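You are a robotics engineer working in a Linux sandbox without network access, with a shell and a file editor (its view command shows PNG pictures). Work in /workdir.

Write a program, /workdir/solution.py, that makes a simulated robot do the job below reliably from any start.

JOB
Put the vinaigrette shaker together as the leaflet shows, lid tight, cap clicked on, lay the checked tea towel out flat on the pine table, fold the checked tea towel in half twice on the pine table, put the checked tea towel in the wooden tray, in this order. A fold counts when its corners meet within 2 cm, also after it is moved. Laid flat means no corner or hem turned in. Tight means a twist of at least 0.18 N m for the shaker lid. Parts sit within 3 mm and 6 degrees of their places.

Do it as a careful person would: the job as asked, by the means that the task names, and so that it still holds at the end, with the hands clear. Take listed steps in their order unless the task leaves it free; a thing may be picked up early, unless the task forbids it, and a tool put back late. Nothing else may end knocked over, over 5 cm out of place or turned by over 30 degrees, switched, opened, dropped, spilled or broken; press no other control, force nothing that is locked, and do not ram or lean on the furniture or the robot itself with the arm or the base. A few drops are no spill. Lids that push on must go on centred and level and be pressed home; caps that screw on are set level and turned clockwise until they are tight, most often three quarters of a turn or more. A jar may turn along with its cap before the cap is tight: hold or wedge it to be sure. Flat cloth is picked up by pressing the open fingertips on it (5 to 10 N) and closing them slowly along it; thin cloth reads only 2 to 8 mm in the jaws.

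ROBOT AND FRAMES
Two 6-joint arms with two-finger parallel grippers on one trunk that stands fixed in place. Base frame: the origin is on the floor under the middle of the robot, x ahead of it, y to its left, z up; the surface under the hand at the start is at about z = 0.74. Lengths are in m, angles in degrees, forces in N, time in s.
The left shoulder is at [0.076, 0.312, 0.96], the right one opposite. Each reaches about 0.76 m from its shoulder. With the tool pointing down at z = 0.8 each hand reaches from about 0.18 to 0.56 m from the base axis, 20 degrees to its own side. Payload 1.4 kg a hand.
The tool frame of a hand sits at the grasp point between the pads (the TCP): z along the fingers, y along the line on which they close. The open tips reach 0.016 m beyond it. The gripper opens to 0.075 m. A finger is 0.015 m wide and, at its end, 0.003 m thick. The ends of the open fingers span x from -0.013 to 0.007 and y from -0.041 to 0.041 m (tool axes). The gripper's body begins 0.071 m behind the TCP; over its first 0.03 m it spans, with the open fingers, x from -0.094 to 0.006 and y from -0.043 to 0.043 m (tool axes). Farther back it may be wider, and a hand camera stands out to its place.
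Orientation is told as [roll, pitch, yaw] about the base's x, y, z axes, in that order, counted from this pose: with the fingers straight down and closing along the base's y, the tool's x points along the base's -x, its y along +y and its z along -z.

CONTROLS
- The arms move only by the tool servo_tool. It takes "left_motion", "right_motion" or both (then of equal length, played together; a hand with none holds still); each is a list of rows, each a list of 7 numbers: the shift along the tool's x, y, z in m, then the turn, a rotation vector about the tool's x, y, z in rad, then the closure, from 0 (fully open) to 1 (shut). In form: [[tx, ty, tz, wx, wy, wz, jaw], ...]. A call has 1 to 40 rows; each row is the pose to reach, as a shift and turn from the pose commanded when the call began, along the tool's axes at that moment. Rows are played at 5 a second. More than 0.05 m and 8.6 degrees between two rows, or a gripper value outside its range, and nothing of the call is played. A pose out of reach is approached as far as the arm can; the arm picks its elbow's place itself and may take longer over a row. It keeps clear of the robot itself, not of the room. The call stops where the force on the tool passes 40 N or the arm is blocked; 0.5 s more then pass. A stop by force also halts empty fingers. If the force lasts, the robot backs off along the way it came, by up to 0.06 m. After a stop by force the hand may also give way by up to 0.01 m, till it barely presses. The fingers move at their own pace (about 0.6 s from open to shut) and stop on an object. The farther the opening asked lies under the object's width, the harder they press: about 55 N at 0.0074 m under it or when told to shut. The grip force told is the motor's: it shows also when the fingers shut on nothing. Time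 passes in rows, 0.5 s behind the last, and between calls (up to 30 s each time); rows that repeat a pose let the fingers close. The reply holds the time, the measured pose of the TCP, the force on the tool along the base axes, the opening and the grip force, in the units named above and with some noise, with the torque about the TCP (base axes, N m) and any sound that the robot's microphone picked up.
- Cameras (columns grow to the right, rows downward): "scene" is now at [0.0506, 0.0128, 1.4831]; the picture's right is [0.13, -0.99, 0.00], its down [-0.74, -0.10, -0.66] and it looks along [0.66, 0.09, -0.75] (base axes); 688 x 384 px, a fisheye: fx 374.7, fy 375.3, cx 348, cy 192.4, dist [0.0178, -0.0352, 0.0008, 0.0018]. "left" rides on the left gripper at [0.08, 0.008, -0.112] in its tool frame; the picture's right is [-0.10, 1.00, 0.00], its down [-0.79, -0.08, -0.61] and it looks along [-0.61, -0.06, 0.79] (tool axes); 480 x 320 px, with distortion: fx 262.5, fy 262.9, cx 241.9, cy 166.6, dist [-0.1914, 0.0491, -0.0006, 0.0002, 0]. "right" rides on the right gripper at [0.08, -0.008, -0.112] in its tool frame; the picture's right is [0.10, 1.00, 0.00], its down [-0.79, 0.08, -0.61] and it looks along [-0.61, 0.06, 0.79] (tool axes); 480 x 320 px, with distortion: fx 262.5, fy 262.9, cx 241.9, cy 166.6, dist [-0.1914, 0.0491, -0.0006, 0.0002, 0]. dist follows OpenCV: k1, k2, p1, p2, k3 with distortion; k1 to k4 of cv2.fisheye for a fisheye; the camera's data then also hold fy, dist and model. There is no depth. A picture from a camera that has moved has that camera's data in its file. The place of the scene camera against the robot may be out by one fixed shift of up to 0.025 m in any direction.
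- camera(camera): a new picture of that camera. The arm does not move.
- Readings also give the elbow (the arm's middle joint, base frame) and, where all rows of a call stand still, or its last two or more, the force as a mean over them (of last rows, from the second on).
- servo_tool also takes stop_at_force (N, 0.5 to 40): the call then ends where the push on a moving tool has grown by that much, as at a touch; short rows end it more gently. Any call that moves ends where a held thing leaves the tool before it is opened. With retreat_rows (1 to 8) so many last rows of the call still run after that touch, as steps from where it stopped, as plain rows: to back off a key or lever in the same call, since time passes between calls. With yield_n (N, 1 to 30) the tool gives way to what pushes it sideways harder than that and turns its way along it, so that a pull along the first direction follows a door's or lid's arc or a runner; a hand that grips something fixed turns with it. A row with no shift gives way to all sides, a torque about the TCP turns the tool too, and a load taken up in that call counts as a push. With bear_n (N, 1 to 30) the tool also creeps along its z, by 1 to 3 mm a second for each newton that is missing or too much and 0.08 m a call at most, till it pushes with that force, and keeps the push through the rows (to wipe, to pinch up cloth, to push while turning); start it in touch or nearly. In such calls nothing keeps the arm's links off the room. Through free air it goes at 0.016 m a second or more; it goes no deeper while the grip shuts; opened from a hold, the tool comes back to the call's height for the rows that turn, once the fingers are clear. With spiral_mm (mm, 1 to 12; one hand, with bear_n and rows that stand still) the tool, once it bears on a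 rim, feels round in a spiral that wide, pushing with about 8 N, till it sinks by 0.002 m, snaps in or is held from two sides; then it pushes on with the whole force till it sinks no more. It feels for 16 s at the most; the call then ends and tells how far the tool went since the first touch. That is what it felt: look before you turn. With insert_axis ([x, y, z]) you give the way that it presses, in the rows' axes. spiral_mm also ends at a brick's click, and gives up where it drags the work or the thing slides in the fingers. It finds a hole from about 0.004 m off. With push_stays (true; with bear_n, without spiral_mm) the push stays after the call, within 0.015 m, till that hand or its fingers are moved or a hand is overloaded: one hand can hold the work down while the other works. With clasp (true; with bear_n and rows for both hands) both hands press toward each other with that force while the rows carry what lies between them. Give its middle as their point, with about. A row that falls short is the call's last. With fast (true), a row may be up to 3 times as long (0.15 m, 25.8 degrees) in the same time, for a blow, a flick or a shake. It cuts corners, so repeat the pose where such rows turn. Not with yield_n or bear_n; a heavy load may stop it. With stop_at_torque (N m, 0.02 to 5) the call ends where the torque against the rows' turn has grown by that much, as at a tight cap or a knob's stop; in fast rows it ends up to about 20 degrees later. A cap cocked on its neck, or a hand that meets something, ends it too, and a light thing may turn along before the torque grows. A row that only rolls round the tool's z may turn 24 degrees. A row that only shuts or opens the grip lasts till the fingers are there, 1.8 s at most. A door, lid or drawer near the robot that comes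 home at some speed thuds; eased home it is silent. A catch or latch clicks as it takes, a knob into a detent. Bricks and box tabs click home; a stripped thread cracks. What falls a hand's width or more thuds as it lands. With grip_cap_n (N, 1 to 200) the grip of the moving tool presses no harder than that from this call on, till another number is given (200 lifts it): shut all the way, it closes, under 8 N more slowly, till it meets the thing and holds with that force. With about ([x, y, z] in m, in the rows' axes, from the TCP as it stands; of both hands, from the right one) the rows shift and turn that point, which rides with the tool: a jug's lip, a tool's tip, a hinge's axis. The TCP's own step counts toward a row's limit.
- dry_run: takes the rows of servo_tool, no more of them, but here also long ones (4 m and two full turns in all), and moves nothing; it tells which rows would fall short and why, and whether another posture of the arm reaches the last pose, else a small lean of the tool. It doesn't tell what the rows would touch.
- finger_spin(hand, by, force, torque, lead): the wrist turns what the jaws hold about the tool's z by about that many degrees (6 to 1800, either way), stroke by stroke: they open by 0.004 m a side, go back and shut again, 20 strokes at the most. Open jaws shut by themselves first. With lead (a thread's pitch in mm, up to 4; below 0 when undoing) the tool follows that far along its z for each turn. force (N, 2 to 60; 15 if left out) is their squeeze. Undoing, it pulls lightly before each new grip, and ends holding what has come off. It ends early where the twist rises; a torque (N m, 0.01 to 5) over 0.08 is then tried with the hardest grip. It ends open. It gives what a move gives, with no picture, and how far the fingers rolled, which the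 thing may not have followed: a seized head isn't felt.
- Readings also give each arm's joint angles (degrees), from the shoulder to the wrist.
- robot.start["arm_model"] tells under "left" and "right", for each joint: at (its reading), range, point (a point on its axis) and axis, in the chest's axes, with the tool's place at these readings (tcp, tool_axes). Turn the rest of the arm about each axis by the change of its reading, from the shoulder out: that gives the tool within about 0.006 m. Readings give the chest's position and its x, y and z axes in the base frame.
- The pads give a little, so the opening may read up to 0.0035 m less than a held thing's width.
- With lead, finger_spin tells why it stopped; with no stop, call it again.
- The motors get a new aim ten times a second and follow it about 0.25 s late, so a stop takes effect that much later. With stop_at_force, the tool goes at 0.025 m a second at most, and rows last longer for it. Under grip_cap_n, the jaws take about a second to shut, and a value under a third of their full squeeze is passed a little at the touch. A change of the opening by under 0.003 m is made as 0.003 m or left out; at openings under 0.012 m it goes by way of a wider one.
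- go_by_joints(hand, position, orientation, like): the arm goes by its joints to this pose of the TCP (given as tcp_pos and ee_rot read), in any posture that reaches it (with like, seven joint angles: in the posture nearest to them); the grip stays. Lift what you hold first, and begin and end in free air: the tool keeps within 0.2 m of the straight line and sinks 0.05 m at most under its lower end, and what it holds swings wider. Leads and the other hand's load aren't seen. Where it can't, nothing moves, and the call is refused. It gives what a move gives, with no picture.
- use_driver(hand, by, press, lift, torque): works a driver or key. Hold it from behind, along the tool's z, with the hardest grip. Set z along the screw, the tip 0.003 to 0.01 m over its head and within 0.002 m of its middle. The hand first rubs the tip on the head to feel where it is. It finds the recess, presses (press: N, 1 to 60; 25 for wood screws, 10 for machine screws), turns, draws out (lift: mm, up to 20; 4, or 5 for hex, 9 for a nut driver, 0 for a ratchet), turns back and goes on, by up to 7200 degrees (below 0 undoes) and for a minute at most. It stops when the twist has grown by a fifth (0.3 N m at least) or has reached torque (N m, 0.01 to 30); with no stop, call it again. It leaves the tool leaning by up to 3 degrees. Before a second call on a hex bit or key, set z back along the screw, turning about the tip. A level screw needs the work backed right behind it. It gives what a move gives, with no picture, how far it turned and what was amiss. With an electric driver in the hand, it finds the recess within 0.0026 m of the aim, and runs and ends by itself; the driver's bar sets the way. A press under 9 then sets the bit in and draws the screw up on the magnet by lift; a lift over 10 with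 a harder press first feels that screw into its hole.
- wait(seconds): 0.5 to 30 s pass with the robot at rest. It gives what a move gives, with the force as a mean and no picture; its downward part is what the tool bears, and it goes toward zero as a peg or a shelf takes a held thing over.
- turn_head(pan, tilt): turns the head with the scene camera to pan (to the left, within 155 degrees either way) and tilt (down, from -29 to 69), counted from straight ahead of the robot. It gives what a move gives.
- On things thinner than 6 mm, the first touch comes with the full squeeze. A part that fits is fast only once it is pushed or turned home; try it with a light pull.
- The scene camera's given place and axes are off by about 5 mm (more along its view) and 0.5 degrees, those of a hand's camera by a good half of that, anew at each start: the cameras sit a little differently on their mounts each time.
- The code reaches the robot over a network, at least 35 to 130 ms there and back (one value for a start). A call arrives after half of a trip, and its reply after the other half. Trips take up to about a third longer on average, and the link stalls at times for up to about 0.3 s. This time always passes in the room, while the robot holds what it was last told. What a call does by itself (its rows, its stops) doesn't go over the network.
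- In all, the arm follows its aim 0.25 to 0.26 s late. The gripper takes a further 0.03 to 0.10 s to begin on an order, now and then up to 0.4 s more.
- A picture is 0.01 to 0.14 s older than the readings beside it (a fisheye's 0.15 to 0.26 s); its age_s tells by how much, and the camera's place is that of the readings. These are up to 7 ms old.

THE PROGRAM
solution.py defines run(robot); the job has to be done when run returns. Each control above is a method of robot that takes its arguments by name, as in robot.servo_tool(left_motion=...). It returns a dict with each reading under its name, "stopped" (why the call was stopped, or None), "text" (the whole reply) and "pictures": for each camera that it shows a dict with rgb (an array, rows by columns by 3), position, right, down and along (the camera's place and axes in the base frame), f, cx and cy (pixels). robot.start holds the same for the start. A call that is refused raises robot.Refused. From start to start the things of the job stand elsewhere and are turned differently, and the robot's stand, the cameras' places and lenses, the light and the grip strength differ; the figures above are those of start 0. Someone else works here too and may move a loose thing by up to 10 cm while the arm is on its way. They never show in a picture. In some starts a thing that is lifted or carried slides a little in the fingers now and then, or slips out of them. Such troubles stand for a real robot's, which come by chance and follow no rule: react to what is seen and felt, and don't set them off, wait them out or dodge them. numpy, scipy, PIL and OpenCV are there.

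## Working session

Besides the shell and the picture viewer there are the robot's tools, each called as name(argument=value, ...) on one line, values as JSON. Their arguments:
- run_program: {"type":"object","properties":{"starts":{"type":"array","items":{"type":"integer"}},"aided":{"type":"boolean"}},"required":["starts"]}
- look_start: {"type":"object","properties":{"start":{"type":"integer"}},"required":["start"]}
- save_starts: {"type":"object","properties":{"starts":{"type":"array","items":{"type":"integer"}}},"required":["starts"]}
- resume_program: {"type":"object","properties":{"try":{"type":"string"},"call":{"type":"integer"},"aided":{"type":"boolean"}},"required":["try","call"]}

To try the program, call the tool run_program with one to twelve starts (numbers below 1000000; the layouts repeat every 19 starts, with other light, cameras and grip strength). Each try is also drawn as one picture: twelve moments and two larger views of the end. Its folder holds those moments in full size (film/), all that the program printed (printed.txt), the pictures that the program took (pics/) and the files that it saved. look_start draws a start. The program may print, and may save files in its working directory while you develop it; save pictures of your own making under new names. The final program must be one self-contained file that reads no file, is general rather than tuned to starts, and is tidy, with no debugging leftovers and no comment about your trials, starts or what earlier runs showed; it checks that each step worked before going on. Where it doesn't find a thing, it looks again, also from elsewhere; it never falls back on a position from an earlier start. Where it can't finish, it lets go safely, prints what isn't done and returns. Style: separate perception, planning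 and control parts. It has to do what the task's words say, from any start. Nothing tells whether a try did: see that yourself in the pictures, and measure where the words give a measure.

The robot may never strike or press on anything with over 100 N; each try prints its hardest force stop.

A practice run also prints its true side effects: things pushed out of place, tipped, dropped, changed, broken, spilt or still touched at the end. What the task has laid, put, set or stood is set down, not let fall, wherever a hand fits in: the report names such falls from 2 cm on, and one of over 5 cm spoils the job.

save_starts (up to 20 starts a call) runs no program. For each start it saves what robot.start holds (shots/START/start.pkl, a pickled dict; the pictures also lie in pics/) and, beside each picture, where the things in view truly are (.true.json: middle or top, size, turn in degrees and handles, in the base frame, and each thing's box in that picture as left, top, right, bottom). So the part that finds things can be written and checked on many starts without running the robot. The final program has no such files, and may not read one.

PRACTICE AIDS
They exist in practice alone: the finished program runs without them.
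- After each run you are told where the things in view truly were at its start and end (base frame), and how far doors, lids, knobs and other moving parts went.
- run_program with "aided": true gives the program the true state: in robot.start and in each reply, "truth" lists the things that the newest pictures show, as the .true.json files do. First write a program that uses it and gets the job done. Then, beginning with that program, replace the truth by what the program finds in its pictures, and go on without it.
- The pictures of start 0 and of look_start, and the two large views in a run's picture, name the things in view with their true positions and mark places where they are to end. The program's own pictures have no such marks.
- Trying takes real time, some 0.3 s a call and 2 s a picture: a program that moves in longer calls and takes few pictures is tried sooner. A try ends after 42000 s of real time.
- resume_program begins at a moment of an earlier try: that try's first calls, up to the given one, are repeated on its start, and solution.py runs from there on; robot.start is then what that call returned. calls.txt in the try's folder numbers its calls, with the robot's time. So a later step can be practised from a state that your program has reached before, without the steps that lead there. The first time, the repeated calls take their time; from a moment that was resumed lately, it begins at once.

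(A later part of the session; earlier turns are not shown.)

```bash
cd /workdir/dev; cat src/52_shaker.py; cat dbg.py
```

```text
def holds(arm, kind):
    return 1.6 * kind.radius - 0.003 < arm.opening < 2 * kind.radius + 0.004


class PartHandler:
    """Finds, carries and sets down the shaker's parts with the left hand."""

    def __init__(self, rig, layout, views):
        self.rig, self.arm, self.layout = rig, rig.left, layout
        self.parts = find_parts((BOTTLE, STRAINER, LID, CAP), views, layout)
        self.held, self.taken_at = None, None

    def room(self, *without):
        return Room(self.layout, [part for kind, part in self.parts.items() if kind not in without])

    def shot(self):
        return Cues(self.rig.look(self.arm), self.layout)

    def shots_of(self, part):
        shots = []
        for pose in close_viewpoints(self.arm, part, self.room()):
            self.rig.travel(self.arm, pose, hold=3, gap=WIDEST)
            shots.append(self.shot())
        return shots

    def search(self, kind):
        """Looks for a part all over the table, then from other places."""
        views = []
        for wide in (False, True):
            for pose in search_viewpoints(self.arm, self.layout.board, wide):
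                self.rig.travel(self.arm, pose, hold=3)
                views.append(self.rig.look(self.arm))
            park(self.rig, self.arm)
            views.append(self.rig.look())
            others = [part for part in self.parts.values() if part.pose.p[2] < TABLE + 0.05]
            found = find_parts([kind], views, self.layout, others)
            if found:
                return found[kind]
        raise Trouble(f"the {kind.name} is not to be found")

    def locate(self, kind):
        """Measures a loose part from close by, and searches for it if it is not where it was."""
        for _ in range(3):
            part = self.parts.pop(kind, None) or self.search(kind)
            part, support = fit_any_way(part, self.shots_of(part), self.layout.board)
            trace("located", kind.name, support, part.middle, part.tilt, verdict(part))  #DBG
            if support > kind.doubt:
                self.parts[kind] = part
                return part
        raise Trouble(f"the {kind.name} cannot be made out")

    def grasp(self, kind, pose):
        """Takes hold of a part with the tool at this pose, after a last look at it."""
        rig, arm, part = self.rig, self.arm, self.parts[kind]
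        if pose is None:
            raise Trouble(f"there is no way to take the {kind.name}")
        rig.travel(arm, pose.raised(0.04), hold=3, gap=gap_for(kind))
        spread = vec(4, 4, 4 if 60 < part.tilt < 120 else 2 if kind is SHAKER else 0.5, 1, 1)
        seen, support = fit_part(part, [self.shot()], spread, (8, 5, 3, 2))
        shift = at_height(seen.middle - part.middle, 0)
        trace("last look", support, (seen.middle - part.middle) * 1000)  #DBG
        if support < 0.7 * kind.doubt or norm(shift) > 0.01:
            raise Trouble(f"the {kind.name} is no longer where it was")
        pose = pose.shifted(shift)
        rig.straight({arm: pose.raised(0.006)}, pace=0.012)
        rig.settle({arm: pose.raised(0.006)}, within=0.0025)
        rig.straight({arm: pose}, least=3)
        grip = grip_on(part, arm.pose.shifted(-shift))
        rig.grip([arm], 2 * kind.radius, rows=7, hold=0, grip_cap_n=GRASPS[kind].force)
        rig.grip([arm], 0, hold=5)
        trace("gripped", arm.opening, (arm.pose.p - pose.p) * 1000)  #DBG
        if not holds(arm, kind):
            self.let_go(kind)
            raise Trouble(f"the {kind.name} is not in the fingers as it should be")
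        self.held, self.taken_at = Part(kind, grip), pose
        del self.parts[kind]

    def pick(self, kind, pose):
        self.grasp(kind, pose)
        self.rig.straight({self.arm: self.arm.target.raised(0.04)}, pace=0.012)

    def in_hand(self, hand=None):
        return Part(self.held.kind, (hand or self.arm.pose).then(self.held.pose))

    def measure_held(self, shot):
        """Brings the place of the held part in the fingers up to date."""
        part = self.in_hand(shot.view.hand)
        seen, support = fit_held(part, shot)
        trace("held", support, shot.view.hand.to_local(seen.middle) * 1000, angle_between(seen.axis, part.axis), verdict(seen))  #DBG
        if support > 0.7 * part.kind.doubt:
            self.held = Part(part.kind, shot.view.hand.inverse().then(seen.pose))

    def carry(self, goal, target=None, roll=None):
        """Brings the held part over its goal, which lies on the part `target` if one is given.

        Looks at both there and returns the tool's pose that sets it down.
        """
        kind, room = self.held.kind, self.room(target.kind) if target else self.room()
        for rise in (0.06 if target else 0.03, None):
            pose = plan_placing(self.arm, self.held.pose, goal, room, roll)
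            if pose is None:
                raise Trouble(f"there is no way to set the {kind.name} down")
            if rise is None:
                return pose
            roll = self.arm.joints_for(pose)[5]
            self.rig.travel(self.arm, overhead(self.arm, pose, pose.p[2] + rise), hold=3)
            shot = self.shot()
            self.measure_held(shot)
            if target:
                shot.hide(self.in_hand(shot.view.hand))
                seen, support = fit_part(target, [shot], vec(3, 3, 0.3, 0.1, 0.1), (8, 5, 3, 2))
                shift = at_height(seen.middle - target.middle, 0)
                trace("target", support, shift * 1000, verdict(seen))  #DBG
                if support < 0.6 * target.kind.doubt or norm(shift) > 0.01:
                    raise Trouble(f"the {target.kind.name} is no longer where it was")
                goal = Part(kind, goal.pose.shifted(shift))

    def lower(self, pose, force, above=0.012):
        """Goes down through a pose till the tool bears on something. Returns its height over the pose."""
        rig, arm = self.rig, self.arm
        rig.straight({arm: pose.raised(above)}, pace=0.012)
        rig.settle({arm: pose.raised(above)})
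        for height in np.arange(above - 0.004, -0.02, -0.004):
            rig.straight({arm: pose.raised(height)}, pace=0.004, free=False)
            if arm.force[2] > force:
                break
        trace("lowered", (arm.pose.p - pose.p) * 1000, arm.force)  #DBG
        return arm.pose.p[2] - pose.p[2]

    def push(self, force):
        """Presses straight down from where the tool bears."""
        arm = self.arm
        here = arm.target.raised(arm.pose.p[2] - arm.target.p[2]) if not arm.load.any() else arm.target
        self.rig.follow({arm: [here]}, push={arm: -UP * force}, least=4)
        if (lacking := force - arm.force[2]) > 4:
            self.rig.follow({arm: [here]}, push={arm: -UP * (force + min(lacking, 10))}, least=2, free=False)
        trace("pushed", (arm.pose.p - here.p) * 1000, arm.force)  #DBG

    def slip_on(self, pose, above):
        """Lowers the held part over a neck; where it catches on the rim, tries a little aside."""
        for ahead, aside in ((0, 0), (1, 0), (-1, 0), (0, 1), (0, -1)):
            shift = at_height(pose.R @ vec(ahead, aside, 0), 0) * 0.0025
            if self.lower(pose.shifted(shift), 5, above) < 0.006:
                return
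        raise Trouble(f"the {self.held.kind.name} catches on the rim")

    def let_go(self, kind):
        rig, arm = self.rig, self.arm
        if self.held:
            self.parts[kind], self.held = self.in_hand(), None
        rig.relax(arm)
        rig.grip([arm], gap_for(kind), rows=3)
        rig.straight({arm: leant_into_reach(arm, arm.target.backed(0.03).raised(0.015), 1) or arm.target}, pace=0.012)

    def put(self, goal, roll=None):
        """Sets the held part down on the table or the board."""
        self.lower(self.carry(goal, roll=roll), 4)
        part = self.in_hand()
        self.let_go(goal.kind)
        self.parts[goal.kind] = resting(part if goal.fallen else part_at(goal.kind, part.middle), at_height(part.middle, goal.surface()[:, 2].min()))

    def upright(self, kind):
        """Measures a loose part, and first stands it up if it has fallen."""
        for _ in range(5):
            part = self.locate(kind)
            if not part.fallen:
                return part
            move = plan_raising(self.arm, part, self.room(kind))
            self.pick(kind, move and move.grasp)
            self.put(move.goal, self.arm.joints_for(move.placing)[5])
        raise Trouble(f"the {kind.name} does not stay upright")

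    def put_back(self):
        """Sets the held part down on a free place: upright if that can be done, else as it was taken."""
        kind, room = self.held.kind, self.room()
        self.rig.travel(self.arm, overhead(self.arm, self.arm.target))
        try:
            self.put(standing(kind, plan_site(self.arm, room, self.in_hand())))
        except Dropped:
            raise
        except Trouble:
            self.rig.travel(self.arm, self.taken_at.raised(0.03))
            self.lower(self.taken_at, 4)
            self.let_go(kind)


class ShakerJob(PartHandler):
    """Assembles the shaker; the right hand holds the bottle for the last twist."""

    TIGHT = 0.28

    def steps(self):
        return [("put the strainer in", self.insert_strainer), ("put the lid on", self.start_lid),
                ("tighten the lid", self.tighten_lid), ("click the cap on", self.fit_cap)]

    def free_hands(self):
        """Sets down whatever is held, so that a step can be begun again."""
        rig, arm = self.rig, self.arm
        if rig.right.gap < WIDEST:
            self.release_bottle()
        if self.held and holds(arm, self.held.kind):
            with contextlib.suppress(Dropped):
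                self.put_back()
        self.held = None
        rig.grip([arm], WIDEST)
        rig.travel(arm, parking(arm))

    def base(self, kind, leeway=1.0):
        """The bottle with what is on it so far, standing level within `leeway` of a good site, and freshly measured."""
        for _ in range(2):
            base = self.upright(kind)
            site = plan_site(self.arm, self.room(kind), base)
            if base.tilt < 5 and norm(base.pose.p - site) < leeway:
                return base
            self.pick(kind, plan_grasp(self.arm, base, self.room(kind)))
            self.put(standing(kind, site))
            leeway = 1.0
        raise Trouble(f"the {kind.name} does not stand")

    def join(self, base, part, whole):
        """Takes note that a part has become one with its base."""
        del self.parts[base.kind], self.parts[part.kind]
        self.parts[whole] = standing(whole, at_height(part.pose.p, base.pose.p[2]))

    def bring(self, seat, target, roll=None):
        """Fetches a part and returns the tool's pose that seats it, with the part held over that."""
        part = self.upright(seat.kind)
        self.pick(seat.kind, plan_grasp(self.arm, part, self.room(seat.kind)))
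        return self.carry(seat, target, roll)

    def inspect(self, seat):
        """The part that was fitted to this seat, with how far it lies off: sideways and upward."""
        self.parts.pop(seat.kind, None)
        part, support = fit_part(seat, self.shots_of(seat), vec(6, 6, 5, 10, 10))
        offset = part.middle - seat.middle
        trace("inspected", seat.kind.name, support, offset * 1000, part.tilt, verdict(part))  #DBG
        if support < 0.85 * seat.kind.doubt:
            raise Trouble(f"the {seat.kind.name} is not on the shaker")
        self.parts[seat.kind] = part
        return part, norm(offset[:2]), offset[2]

    def press(self, part, force, gap):
        """Presses a fitted part with the fingertips, one of them on its higher side."""
        arm = self.arm
        out = arm.outward(part.top)
        yaw = out + wrap(bearing(part.axis) + 90 - out, 180) * (part.tilt > 3)
        pose = reaching(arm, part.top, yaw).backed(0.016)
        self.rig.travel(arm, pose.raised(0.025), gap=gap, grip_cap_n=10)
        self.lower(pose, 4)
        self.push(force)
        self.rig.relax(arm)
        self.rig.straight({arm: pose.raised(0.03)}, pace=0.012)

    def press_home(self, seat, forces, gap):
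        for force in (*forces, None):
            part, aside, above = self.inspect(seat)
            if aside < 0.004 and above < (0.0018 if force else 0.0035) and part.tilt < 5:
                return part
            if force is None or aside > 0.01:
                raise Trouble(f"the {seat.kind.name} does not go home")
            self.press(part, force, gap)

    def insert_strainer(self):
        bottle = self.base(BOTTLE, 0.02)
        seat = standing(STRAINER, bottle.at(STRAINER_SEAT))
        self.lower(self.bring(seat, bottle), 5, above=0.017)
        self.let_go(STRAINER)
        self.join(bottle, self.press_home(seat, (14, 20, 25), 0.026), OPEN_SHAKER)

    def run_down(self):
        """One stroke of the held lid, pressed so that the bottle does not turn along."""
        rig, arm = self.rig, self.arm
        self.push(18)
        z0 = arm.pose.p[2]  #DBG
        rig.follow({arm: screwing(arm, self.in_hand(arm.target).middle, 2 * STROKE) or [arm.target]}, push={arm: -UP * 18})
        trace("stroke", (arm.pose.p[2] - z0) * 1000, arm.q[5], arm.force, arm.torque)  #DBG
        self.let_go(self.held.kind)

    def start_lid(self):
        bottle = self.base(OPEN_SHAKER)
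        seat = standing(LID, bottle.at(LID_SEAT + 1.5 * THREAD_PITCH))
        self.slip_on(self.bring(seat, bottle, -STROKE), 0.024)
        self.run_down()
        lid, _, above = self.inspect(seat)
        if above > 0.003 or lid.tilt > 6:
            raise Trouble("the lid sits cocked")
        self.join(bottle, lid, SHAKER)

    def take_by_lid(self):
        point = self.base(SHAKER).at(GRASPS[SHAKER].height + 0.002)
        self.grasp(SHAKER, screwing_grasp(self.arm, point))

    def tighten_lid(self):
        """Runs the lid down, then lifts the shaker to where the right hand can hold the bottle."""
        rig, left, right = self.rig, self.rig.left, self.rig.right
        self.take_by_lid()
        self.run_down()
        self.take_by_lid()
        rig.straight({left: left.target.raised(0.04)}, pace=0.012)
        rig.travel(left, screwing_grasp(left, MEETING))
        hold = bottle_hold(right, self.in_hand())
        rig.follow({right: [hold.backed(0.07).raised(0.06), hold.backed(0.07)]}, gap=WIDEST)
        rig.straight({right: hold}, pace=0.015)
        rig.grip([right], 0, hold=7, grip_cap_n=40)
        trace("holding", right.opening, right.force, left.force, left.torque, right.torque)  #DBG
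        if not holds(right, BOTTLE):
            raise Trouble("the right hand has not got hold of the bottle")
        tight = any(self.twist(regrip) for regrip in (False, True, True))
        self.release_bottle()
        self.put(standing(SHAKER, plan_stand(left, self.room())))
        if not tight:
            raise Trouble("the lid does not come tight")

    def twist(self, regrip):
        """Turns the lid in small steps against the right hand. Tells whether both felt it come tight."""
        rig, left, right = self.rig, self.rig.left, self.rig.right
        if regrip:
            rig.grip([left], WIDEST, rows=2)
            rig.follow({left: screwing(left, self.in_hand(left.target).middle, -STROKE - left.q[5])})
            rig.grip([left], 0, hold=7)
        idle = np.array([left.torque[2], -right.torque[2]])
        while poses := screwing(left, self.in_hand(left.target).middle, 5):
            rig.follow({left: poses}, free=False)
            twist = np.array([left.torque[2], -right.torque[2]]) - idle
            trace("twist", left.q[5], twist, level=1 if twist.max() > 0.15 else 2)  #DBG
            if twist.min() > self.TIGHT:
                rig.follow({left: screwing(left, self.in_hand(left.target).middle, -4)}, free=False)
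                return True
        return False

    def release_bottle(self):
        rig, right = self.rig, self.rig.right
        rig.grip([right], WIDEST, rows=3)
        rig.straight({right: right.target.backed(0.07)}, pace=0.015)
        rig.follow({right: [right.target.raised(0.06), parking(right)]})

    def fit_cap(self):
        shaker = self.base(SHAKER)
        seat = standing(CAP, shaker.at(CAP_SEAT))
        self.slip_on(self.bring(seat, shaker), 0.02)
        self.rig.sounds.clear()
        for force in (12, 18, 24, 30):
            clicked = self.clicked()
            self.push(force)
            if clicked:
                break
        self.let_go(CAP)
        cap, aside, above = self.inspect(seat)
        if aside < 0.004 and not self.clicked():
            self.press(cap, 33, 0.0)
            cap, aside, above = self.inspect(seat)
        if aside > 0.004 or above > 0.003 and not self.clicked():
            raise Trouble("the cap does not go home")
        self.join(shaker, cap, SHAKER)

    def clicked(self):
        return any("snap" in sound or "click" in sound for sound in self.rig.sounds)

import pickle, time, zlib, base64, traceback
np.set_printoptions(precision=3, suppress=True, linewidth=200)
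LOG = {'calls': [], 'views': [], 'lines': [], 'states': {}, 'data': []}
TRUTH = {}
CALL0 = [0]
def ncall(): return CALL0[0] + len(LOG['calls'])
def trace(*a, level=1):
    s = f'[{ncall()}] ' + ' '.join(f'{x:.4g}' if isinstance(x, (float, np.floating)) else str(x).replace('np.float64', '') for x in a)
    LOG['lines'].append(s)
    if level == 0: print(s)
    if level == 2 and a[0] != 'settle': LOG['lines'].pop()
def trace_view(v): v.call = ncall(); v.truth = dict(TRUTH); LOG['views'].append(v)
def keep(name, *a): LOG['data'].append((ncall(), name, a))
KNOWN = {h + x for h in ('left', 'right') for x in ['_tcp_pos', '_ee_rot', '_force', '_torque', '_opening', '_grip_force', '_joint angles', '_elbow', '_mean force', " joints allow a turn about the tool's z of"]} | {'time', 'chest position', 'chest axes', 'head pan, tilt'}
class Spy:
    def __init__(s, robot):
        s.robot = robot; s.start = robot.start; s.Refused = robot.Refused; s.note(robot.start); s.t0 = time.time()
    def note(s, r):
        for t in r.get('truth') or []: TRUTH[t['name']] = t
    def __getattr__(s, name):
        def f(**a):
            r = getattr(s.robot, name)(**a); s.note(r)
            LOG['calls'].append((name, a, {k: v for k, v in r.items() if k != 'pictures'}))
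            extra = [l for l in r['text'].split('\n') if l.split(':')[0] not in KNOWN and not l.startswith('stops so far')]
            if extra and name != 'camera': trace('   >', ' | '.join(extra)[:300])
            return r
        return f
def plain(o):
    if isinstance(o, Kind): return ("@kind", o.name)
    if isinstance(o, (Pose, View, Slab, Arm, Chain)) or hasattr(o, '__dataclass_fields__') or type(o).__name__ in ('Scene', 'World', 'Layout'):
        return ('@', type(o).__name__, {k: plain(v) for k, v in o.__dict__.items()})
    if isinstance(o, dict): return {plain(k) if isinstance(k, Kind) else k: plain(v) for k, v in o.items()}
    if isinstance(o, list): return [plain(v) for v in o]
    if isinstance(o, tuple): return tuple(plain(v) for v in o)
    return o
def unplain(o):
    if isinstance(o, tuple) and len(o) == 2 and isinstance(o[0], str) and o[0] == "@kind": return KINDS[o[1]]
    if isinstance(o, tuple) and len(o) == 3 and isinstance(o[0], str) and o[0] == '@':
        x = object.__new__(globals()[o[1]]); x.__dict__.update({k: unplain(v) for k, v in o[2].items()}); return x
    if isinstance(o, dict): return {unplain(k): unplain(v) for k, v in o.items()}
    if isinstance(o, list): return [unplain(v) for v in o]
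    if isinstance(o, tuple): return tuple(unplain(v) for v in o)
    return o
def checkpoint(name, rig, extra=None):
    LOG['states'][name] = (ncall(), pickle.dumps(plain((rig.arms, rig.scene_error, extra)))); trace('checkpoint', name)
def restore(robot, blob):
    n, s = pickle.loads(zlib.decompress(base64.b64decode(blob))); CALL0[0] = LOG['call0'] = n
    rig = object.__new__(Rig); rig.robot = robot; rig.sounds = []
    rig.arms, rig.scene_error, extra = unplain(pickle.loads(s)); rig.left, rig.right = rig.arms; RIG[0] = rig
    return rig, extra
def save_log(robot):
    open('trace.txt', 'w').write('\n'.join(LOG['lines']) + '\n')
    views, LOG['views'] = LOG['views'], []
    for k in range(0, len(views), 40): pickle.dump(plain(views[k:k + 40]), open(f'views{k // 40:03}.pkl', 'wb'))
    pickle.dump(plain(LOG), open('log.pkl', 'wb')); print('real', round(time.time() - robot.t0), 'calls', ncall())
def debug_run(robot, body):
    robot = Spy(robot)
    try: body(robot)
    except Exception: trace(traceback.format_exc()[-350:], level=0)
    finally: save_log(robot)
def load_log(name, views=True):
    import glob
    log = unplain(pickle.load(open(f'/workdir/runs/{name}/log.pkl', 'rb')))
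    for f in sorted(glob.glob(f'/workdir/runs/{name}/views*.pkl')) * views: log['views'] += unplain(pickle.load(open(f, 'rb')))
    return log

TNAMES = {'shaker': 'shaker lid', 'bottle with the strainer': 'strainer insert', 'bottle': 'vinaigrette shaker', 'strainer': 'strainer insert', 'lid': 'shaker lid', 'cap': 'spout cap'}
def verdict(part):
    t = TRUTH.get(TNAMES[part.kind.name])
    return '' if not t else f"err {(((part.at(0.122) if part.kind is SHAKER else part.at(0.119) if part.kind is OPEN_SHAKER else part.middle) - t['centre']) * 1000).round(1)} t{part.tilt:.0f}/{t['tilt']}"
def truths(*names):
    return ' '.join(f"{n}{TRUTH[TNAMES[n]]['centre']}t{TRUTH[TNAMES[n]]['tilt']}y{TRUTH[TNAMES[n]]['yaw']:.0f}" for n in names or list(TNAMES)[2:] if TNAMES[n] in TRUTH)
KINDS = {k.name: k for k in (BOTTLE, STRAINER, LID, CAP, SHAKER, OPEN_SHAKER)}
def towel_truth(corner=None):
    t = TRUTH.get('checked tea towel')
    if not t: return ''
    c = np.array(t['own_corners'])
    if corner is None: return f"open {t['lies_open']} top {t['top_z']} " + ' '.join(str(x) for x in c)
    k = norm((c - corner.tip)[:, :2]).argmin()
    return f'c{k} err {((corner.tip - c[k]) * 1000).round(0)}'
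def towel_held(arm):
    RIG[0].look(arm); t = TRUTH.get('checked tea towel')
    if not t: return ''
    d = np.array(t['own_corners']) - arm.pose.to_base(TIPS); k = norm(d).argmin()
    return f'holds c{k} at {(d[k] * 1000).round(0)}'
RIG = [None]
def C(): return np.array(TRUTH['checked tea towel']['own_corners']) if 'checked tea towel' in TRUTH else np.zeros((4,3))
def mm(v): return (np.asarray(v)*1000).round(0).astype(int).tolist()
def near_truth(p,r=0.06): return {k:mm(d) for k,d in enumerate(C()-p) if norm(d)<r}
def gaps():
    c=C(); t=TRUTH.get('checked tea towel',{}); return 'c1-c0',mm(c[1]-c[0]),'c2-c3',mm(c[2]-c[3]),'c3-c0',mm(c[3]-c[0]),'max',round(1000*norm(c[:,None]-c).max()),round(1000*norm((c[:,None]-c)[...,:2]).max()),'open',t.get('lies_open'),'top',t.get('top_z')
def spy(name,*arms):
    for a in arms or [None]: RIG[0].look(a)
    trace(name,mm(C()-(0,0,TABLE)),[(mm(a.pose.to_base(TIPS)-a.target.to_base(TIPS)),near_truth(a.pose.to_base(TIPS),0.08)) for a in arms if a])
def sides():
    c=C(); return 'sides',mm(norm(c-np.roll(c,-1,0))),'diag',mm(norm(c[:2]-c[2:])),'open',TRUTH.get('checked tea towel',{}).get('lies_open'),'top',TRUTH.get('checked tea towel',{}).get('top_z')
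def uv(way):
    c=C(); k=np.argmax(c[:,2]); return 'uv',mm((c-c[k])@np.array([heading(way),heading(way+90)]).T),'z',mm(c[:,2]-TABLE),'max',mm(norm(c[:,None]-c).max())
PARTS=[{}]
def mark(name,job): checkpoint(name,job.rig,(job.layout,PARTS[0],{a.name:g for a,g in job.grips.items()}))
def resume(robot,cls):
    rig,(layout,parts,*extra)=restore(robot,BLOBS[min(BLOBS,key=lambda t:abs(t-robot.start['time']))]); PARTS[0]=parts; job=cls(rig,layout,parts.values())
    if extra and isinstance(extra[0],dict): job.grips={getattr(rig,n):g for n,g in extra[0].items()}
    return job
def other(job,cls): return cls(job.rig,job.layout,PARTS[0].values())
```

```bash
cd /workdir/dev; cat src/40_control.py src/23_layout.py
```

```text
# ======================================================================================
# Control
# ======================================================================================

class Arm:
    """One arm: its calibration, its last reading, and the aim that its servo holds."""

    def __init__(self, name, start):
        self.name = name
        self.side = 1 if name == "left" else -1
        self.chain = Chain(self.side)
        self.errors = np.zeros(9)
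        self.read(start)
        self.rated_mount = self.chain.forward(self.q).inverse().then(camera_pose(start["pictures"][name]))
        self.mount = self.rated_mount
        self.aim, self.goal = self.q.copy(), self.q.copy()
        self.course = np.zeros(6)
        self.trim = np.zeros((2, 6))
        self.unsure = np.ones(6, bool)
        self.gap = self.opening
        self.load = np.zeros(3)

    def read(self, reply):
        axes = Rotation.from_euler("xyz", reply[self.name + "_ee_rot"], degrees=True).as_matrix()
        self.q = self.chain.inverse(Pose(vec(reply[self.name + "_tcp_pos"]), axes @ FINGERS_DOWN))
        self.force = vec(reply.get(self.name + "_mean force", reply[self.name + "_force"]))
        self.torque = vec(reply[self.name + "_torque"])
        self.opening = reply[self.name + "_opening"]

    @property
    def pose(self):
        return self.chain.true_pose(self.q, self.errors)

    @property
    def target(self):
        """The pose that the arm was last sent to."""
        return self.chain.true_pose(self.goal, self.errors)

    def joints_for(self, pose):
        return self.chain.reading_for(pose, self.errors)

    def margin(self, pose):
        return self.chain.margin(self.joints_for(pose))

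    def outward(self, point):
        """The bearing of a point from this arm's base."""
        return bearing(point - self.chain.base)

    def lead(self, q, course):
        """What the aim has to be ahead by for joints that move the way of `course`."""
        trim = np.where(course > 0, self.trim[0], self.trim[1])
        return course * self.chain.play(q) + abs(course) * trim

    def learn(self, run_in):
        """After a move through free air, takes in how far the joints really trailed."""
        moved = (run_in * self.course > 0.5) & (abs(self.course) > 0.99)
        miss = np.where(moved, self.aim - self.q - self.lead(self.q, self.course), 0)
        astray = self.unsure | (abs(miss) > 1)
        self.aim = self.aim - np.where(astray, miss, 0)
        for row, way in enumerate((self.course > 0, self.course < 0)):
            self.trim[row] = np.clip(self.trim[row] + np.where(way & ~astray, 0.7 * miss, 0), -1, 1)
        self.unsure &= ~moved

    def check_aim(self):
        """Long moves magnify small errors. Where the joints trail by more than friction explains, the aim is set right."""
        aim = self.q + self.lead(self.q, self.course) + self.chain.deflection(self.q, self.load)
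        if abs(self.aim - aim).max() > 3 and norm(self.force + self.load) < 5:
            trace("aim", self.name, (self.aim - aim).round(1))  #DBG
            self.aim = aim
            self.unsure[:] = True

    def lose_aim(self):
        """The robot has set a new aim by itself: it is guessed from the force on the tool."""
        self.aim = self.q + self.chain.deflection(self.q, -self.force * (norm(self.force) > 4))
        self.goal = self.q.copy()
        self.course, self.load = np.zeros(6), np.zeros(3)
        self.unsure[:] = True


@dataclass
class Step:
    """One row for one arm: joint angles, the opening, and the force that the tool pushes with."""
    q: np.ndarray
    gap: float
    push: np.ndarray


class Rig:
    """Moves the arms to true poses and takes pictures with true camera poses."""

    ROW_SHIFT, ROW_TURN = 0.048, 8.3

    def __init__(self, robot):
        self.robot = robot
        self.left, self.right = self.arms = Arm("left", robot.start), Arm("right", robot.start)
        self.scene_error = np.zeros(6)
        self.sounds = []
        RIG[0] = self  #DBG

    def other(self, arm):
        return self.left if arm is self.right else self.right

    def call(self, name, **arguments):
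        reply = getattr(self.robot, name)(**arguments)
        for arm in self.arms:
            arm.read(reply)
        self.sounds += [line for line in reply["text"].splitlines() if line.startswith("heard")]
        return reply

    def look(self, arm=None):
        """A picture by this arm's camera, or by the scene camera."""
        name = arm.name if arm else "scene"
        picture = self.robot.camera(camera=name)["pictures"][name]
        if arm is None:
            return View(picture, corrected(camera_pose(picture), self.scene_error))
        arm.q = arm.chain.inverse(camera_pose(picture).then(arm.rated_mount.inverse()))
        return View(picture, arm.pose.then(arm.mount), arm.q, arm.pose)

    def play(self, tracks, hold=2, free=True, **options):
        """Plays tracks of equal length, {arm: [Step]}. Tells whether a stop asked for in `options` came."""
        rows = {arm: self._rows(arm, steps + steps[-1:] * hold) for arm, steps in tracks.items()}
        rows = self._refined(rows)
        count = len(next(iter(rows.values()))) - 1
        for first in range(0, count, 40):
            batch = {arm: track[first:first + 41] for arm, track in rows.items()}
            motions = {arm.name + "_motion": self._relative(arm, track) for arm, track in batch.items()}
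            for arm, track in batch.items():
                arm.aim, arm.course, step = track[-1]
                arm.goal, arm.gap, arm.load = step.q, step.gap, step.push
            if self._servo(list(batch), motions, options):
                return True
            for arm, track in batch.items():
                if free:
                    arm.check_aim()
                if "bear_n" in options:
                    arm.lose_aim()
                elif free and hold and first + 40 >= count and not arm.load.any() and norm(arm.force) < 4:
                    arm.learn(arm.goal - track[max(len(track) - hold - 5, 0)][2].q)
        return False

    def _servo(self, arms, motions, options):
        reply = self.call("servo_tool", **motions, **options)
        stopped = reply["stopped"]
        if stopped or "out of reach" in reply["text"]:
            for arm in arms:
                arm.lose_aim()
        if max(map(float, re.findall(r"short by ([\d.]+) m", reply["text"])), default=0) > 0.012:
            raise Trouble("the arm fell short of its way")
        if stopped and "left the tool" in stopped:
            raise Dropped(stopped)
        if stopped and not {"stop_at_force", "stop_at_torque"} & set(options):
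            raise Trouble(f"the arm was stopped: {stopped}")
        return bool(stopped)

    @staticmethod
    def _rows(arm, steps):
        """The aims that make the soft, sticky joints pass through the steps."""
        rows, course, last = [(arm.aim, arm.course, Step(arm.goal, arm.gap, arm.load))], arm.course, arm.goal
        for step in steps:
            course = np.clip(course + (step.q - last) / 0.06, -1, 1)
            last = step.q
            aim = step.q + arm.lead(step.q, course) + arm.chain.deflection(step.q, step.push)
            rows.append((np.clip(aim, Chain.LOW + 0.5, Chain.HIGH - 0.5), course, step))
        return rows

    def _refined(self, rows):
        """Splits rows that are longer than the servo takes."""
        parts = 1
        for arm, track in rows.items():
            poses = [arm.chain.forward(row[0]) for row in track]
            sizes = [max(norm(b.p - a.p) / self.ROW_SHIFT, norm(rotvec_of(a.R.T @ b.R)) / self.ROW_TURN)
                     for a, b in zip(poses, poses[1:])]
            parts = np.maximum(parts, np.ceil(sizes)).astype(int)
        return {arm: track[:1] + [(a[0] + (b[0] - a[0]) * k / n, b[1], b[2])
                                  for a, b, n in zip(track, track[1:], parts) for k in range(1, n + 1)]
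                for arm, track in rows.items()}

    def _relative(self, arm, track):
        origin = arm.chain.forward(track[0][0]).inverse()
        rows = []
        for aim, _, step in track[1:]:
            pose = origin.then(arm.chain.forward(aim))
            closure = min(max(1 - step.gap / WIDEST, 0), 1)
            rows.append(vec(pose.p, np.radians(rotvec_of(pose.R)), closure).tolist())
        return rows

    def follow(self, routes, pace=0.03, gap=None, push=None, least=1, **options):
        """Takes the arms together along {arm: [Pose]}, by their joints from pose to pose."""
        knots = {}
        for arm, poses in routes.items():
            joints = [arm.joints_for(pose) for pose in poses]
            if min(arm.chain.margin(q) for q in joints) < 0:
                raise Trouble(f"a pose is out of the {arm.name} arm's reach")
            knots[arm] = np.array([arm.goal] + joints)
        lengths = np.max([[self._length(arm, a, b, pace) for a, b in zip(q, q[1:])]
                          for arm, q in knots.items()], axis=0)
        marks = np.r_[0, np.cumsum(lengths + 1e-6)]
        count = max(least, math.ceil(marks[-1]) + (marks[-1] > 2))
        shares = np.arange(1, count + 1) / count
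        places = marks[-1] * (shares - 0.06 * np.sin(2 * np.pi * shares))
        tracks = {}
        for arm, q in knots.items():
            joints = np.array([np.interp(places, marks, column) for column in q.T]).T
            end_gap = arm.gap if gap is None else gap
            end_push = np.zeros(3) if push is None else push[arm]
            tracks[arm] = [Step(row, arm.gap + (end_gap - arm.gap) * share, arm.load + (end_push - arm.load) * share)
                           for row, share in zip(joints, shares)]
        return self.play(tracks, **options)

    @staticmethod
    def _length(arm, a, b, pace):
        """The number of rows that the way between two postures takes."""
        poses = [arm.chain.forward(a + (b - a) * share) for share in (0, 0.5, 1)]
        return sum(max(norm(v.p - u.p) / pace, norm(rotvec_of(u.R.T @ v.R)) / 5.8) for u, v in zip(poses, poses[1:]))

    def straight(self, goals, **options):
        """Takes the tools together in straight lines to {arm: Pose}."""
        count = max(math.ceil(max(norm(pose.p - arm.target.p) / 0.02, norm(rotvec_of(arm.target.R.T @ pose.R)) / 8))
                    for arm, pose in goals.items()) or 1
        return self.follow({arm: [arm.target.toward(pose, k / count) for k in range(1, count + 1)]
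                            for arm, pose in goals.items()}, **options)

    def settle(self, goals, within=0.001, tries=6, way=-UP):
        """Works off what friction has left between the tools and {arm: Pose}, across `way`.

        Tiny moves stick and slip, so the joints back off and ease in again, from the side that
        suits a further move along `way`.
        """
        for attempt in range(tries + 1):
            tracks = {}
            for arm, pose in goals.items():
                wanted, error = arm.joints_for(pose), pose.p - arm.pose.p
                if norm(error - 0.7 * way * (error @ way)) > within * (1 + attempt / 8) or abs(wanted - arm.q).max() > 1:
                    run_in = wanted - arm.joints_for(pose.shifted(-0.008 * way))
                    run_in = np.where(run_in < -0.1, -1, 1) * np.clip(abs(run_in), 0.8, 2)
                    tracks[arm] = [Step(wanted - run_in * share, arm.gap, np.zeros(3))
                                   for share in (1.0, 1.1, 1.1, 1.1, 1.03, 0.55, 0.22, 0.07, 0)]
            trace("settle", [round(1000 * norm((pose.p - arm.pose.p)[:2]), 1) for arm, pose in goals.items()], level=2)  #DBG
            if not tracks or attempt == tries:
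                break
            self.play(tracks)

    def nudge(self, goals):
        """Moves the aims of pressing tools a little, by just as much as takes their targets to {arm: Pose}."""
        motions = {}
        for arm, pose in goals.items():
            change = arm.joints_for(pose) - arm.goal
            track = [(arm.aim + change * share, arm.course, Step(arm.goal, arm.gap, arm.load)) for share in (0, 1, 1, 1, 1)]
            arm.aim, arm.goal = arm.aim + change, arm.goal + change
            motions[arm.name + "_motion"] = self._relative(arm, track)
        self._servo(list(goals), motions, {})

    def grip(self, arms, gap, rows=1, hold=2, **options):
        """Sets the opening while the arms keep their aims."""
        motions = {}
        for arm in arms:
            gaps = np.linspace(arm.gap, gap, rows + 1)[1:].tolist() + [gap] * hold
            motions[arm.name + "_motion"] = [[0.0] * 6 + [min(max(1 - g / WIDEST, 0), 1)] for g in gaps]
            arm.gap = gap
        self._servo(arms, motions, options)

    def relax(self, *arms):
        """Stops pushing, where the tools are."""
        self.follow({arm: [arm.pose] for arm in arms}, least=3, free=False)

    def travel(self, arm, pose, height=OVERHEAD, **options):
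        """Goes up, over everything at this height, and down to a pose; short ways stay as low as their ends."""
        if norm((pose.p - arm.target.p)[:2]) < 0.02:
            height = max(pose.p[2], arm.target.p[2])
        if arm.target.p[2] < height - 0.02:
            top = overhead(arm, arm.target, height)
            self.straight({arm: top}, hold=0)
        self.follow({arm: [overhead(arm, pose, height), pose]}, **options)


def largest_piece(mask, weight=None):
    labels, count = ndimage.label(mask)
    if not count:
        return mask
    return labels == 1 + np.argmax(ndimage.sum(mask if weight is None else weight, labels, range(1, count + 1)))


def convex_hull(mask):
    hull = np.zeros(mask.shape, np.uint8)
    if mask.any():
        cv2.fillConvexPoly(hull, cv2.convexHull(cv2.findNonZero(mask.astype(np.uint8))), 1)
    return hull > 0


def towel_mask(view, grid, white_ground, board=None, z=TABLE + 0.002):
    """The cells that the towel covers.

    Over `white_ground` only its red tells it from the rest; over the cells of the `board`, its warmer white too.
    """
    colours, reach = Colours(view), round(0.016 / grid.cell)
    lit = view.from_above((colours.brightness > 0.2).astype(np.float32), grid, z) > 0.9
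    cloth, red, blue = (view.from_above(cue, grid, z) for cue in (colours.cloth, colours.red, colours.blue))
    checks = lit & (cloth > 0.55) & (red > 0.075)
    body = grown(grown(checks, reach), -reach)
    body = largest_piece(grown(grown(body, -1), 1))
    if board is not None and (board & lit & ~grown(body, reach)).sum() > 50 and body.any():
        levels = np.median(blue[board & lit & ~grown(body, reach)]), np.percentile(blue[body], 90)
        white_ground = white_ground & ~(board & (blue < np.mean(levels)) & (levels[0] > levels[1] + 0.07))
    least = max(0.55, 0.6 * np.median(cloth[body])) if body.any() else 0.55
    mask = body | lit & (cloth > least) & (red > -0.06) & grown(body, 2 * reach) & ~white_ground
    return ndimage.binary_fill_holes(largest_piece(grown(grown(mask, -2), 2) | body, body))


class Layout:
    """What stays put on the table, as maps on the WORKTOP grid."""

    def __init__(self, view, board, tray):
        self.board, self.tray = board, tray
        colours, points = Colours(view), WORKTOP.points(TABLE)
        cloth = view.from_above(colours.cloth, WORKTOP)
        lit = view.from_above(colours.brightness, WORKTOP) > 0.35
        pine = grown(grown(lit & (cloth < 0.45), -3), 3)
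        rows = pine[(points[:, 0, 0] > 0.2) & (points[:, 0, 0] < 0.6)].mean(0) > 0.15
        self.table = convex_hull(np.tile(rows, (len(points), 1)))
        on_board = board.distance(points) < 0.008
        towel = towel_mask(view, WORKTOP, on_board | (points[..., 0] > 0.6))
        paper = grown(grown(lit & (cloth > 0.7) & self.table & (points[..., 0] > 0.56) & ~grown(towel, 1), -9), 9)
        self.leaflet = convex_hull(largest_piece(paper)) if paper.sum() > 300 else points[..., 0] > 0.62
        self.leaflet = convex_hull(self.leaflet | np.roll(self.leaflet, 2, 0) & (points[..., 0] > 0.6))
        self.heap = towel_mask(view, WORKTOP, np.ones(WORKTOP.shape, bool))
        self.bare = self.table & ~self.leaflet & (tray.distance(points) > 0)
        self.bare[[0, -1]] = self.bare[:, [0, -1]] = False
        self.heights = np.maximum.reduce([
            BOARD_HEIGHT * (board.distance(points) < 0),
            TRAY_HEIGHT * (abs(tray.distance(points) + 0.003) < 0.008),
            np.minimum(3.2 * WORKTOP.cell * ndimage.distance_transform_edt(self.leaflet) + 0.03, 0.27) * self.leaflet])

    @staticmethod
    def at(points, image):
        """The values of a WORKTOP map under these points."""
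        cells = np.moveaxis(WORKTOP.cells(points), -1, 0)
        return ndimage.map_coordinates(image.astype(np.float32), cells, order=0, mode="nearest")

    def towel(self, view, grid):
        points = grid.points(0)
        edge = self.board.distance(points)
        white = (edge < 0.005) | (self.at(points, grown(self.leaflet, 1) | ~self.table) > 0)
        return towel_mask(view, grid, white, edge < -0.004)
```

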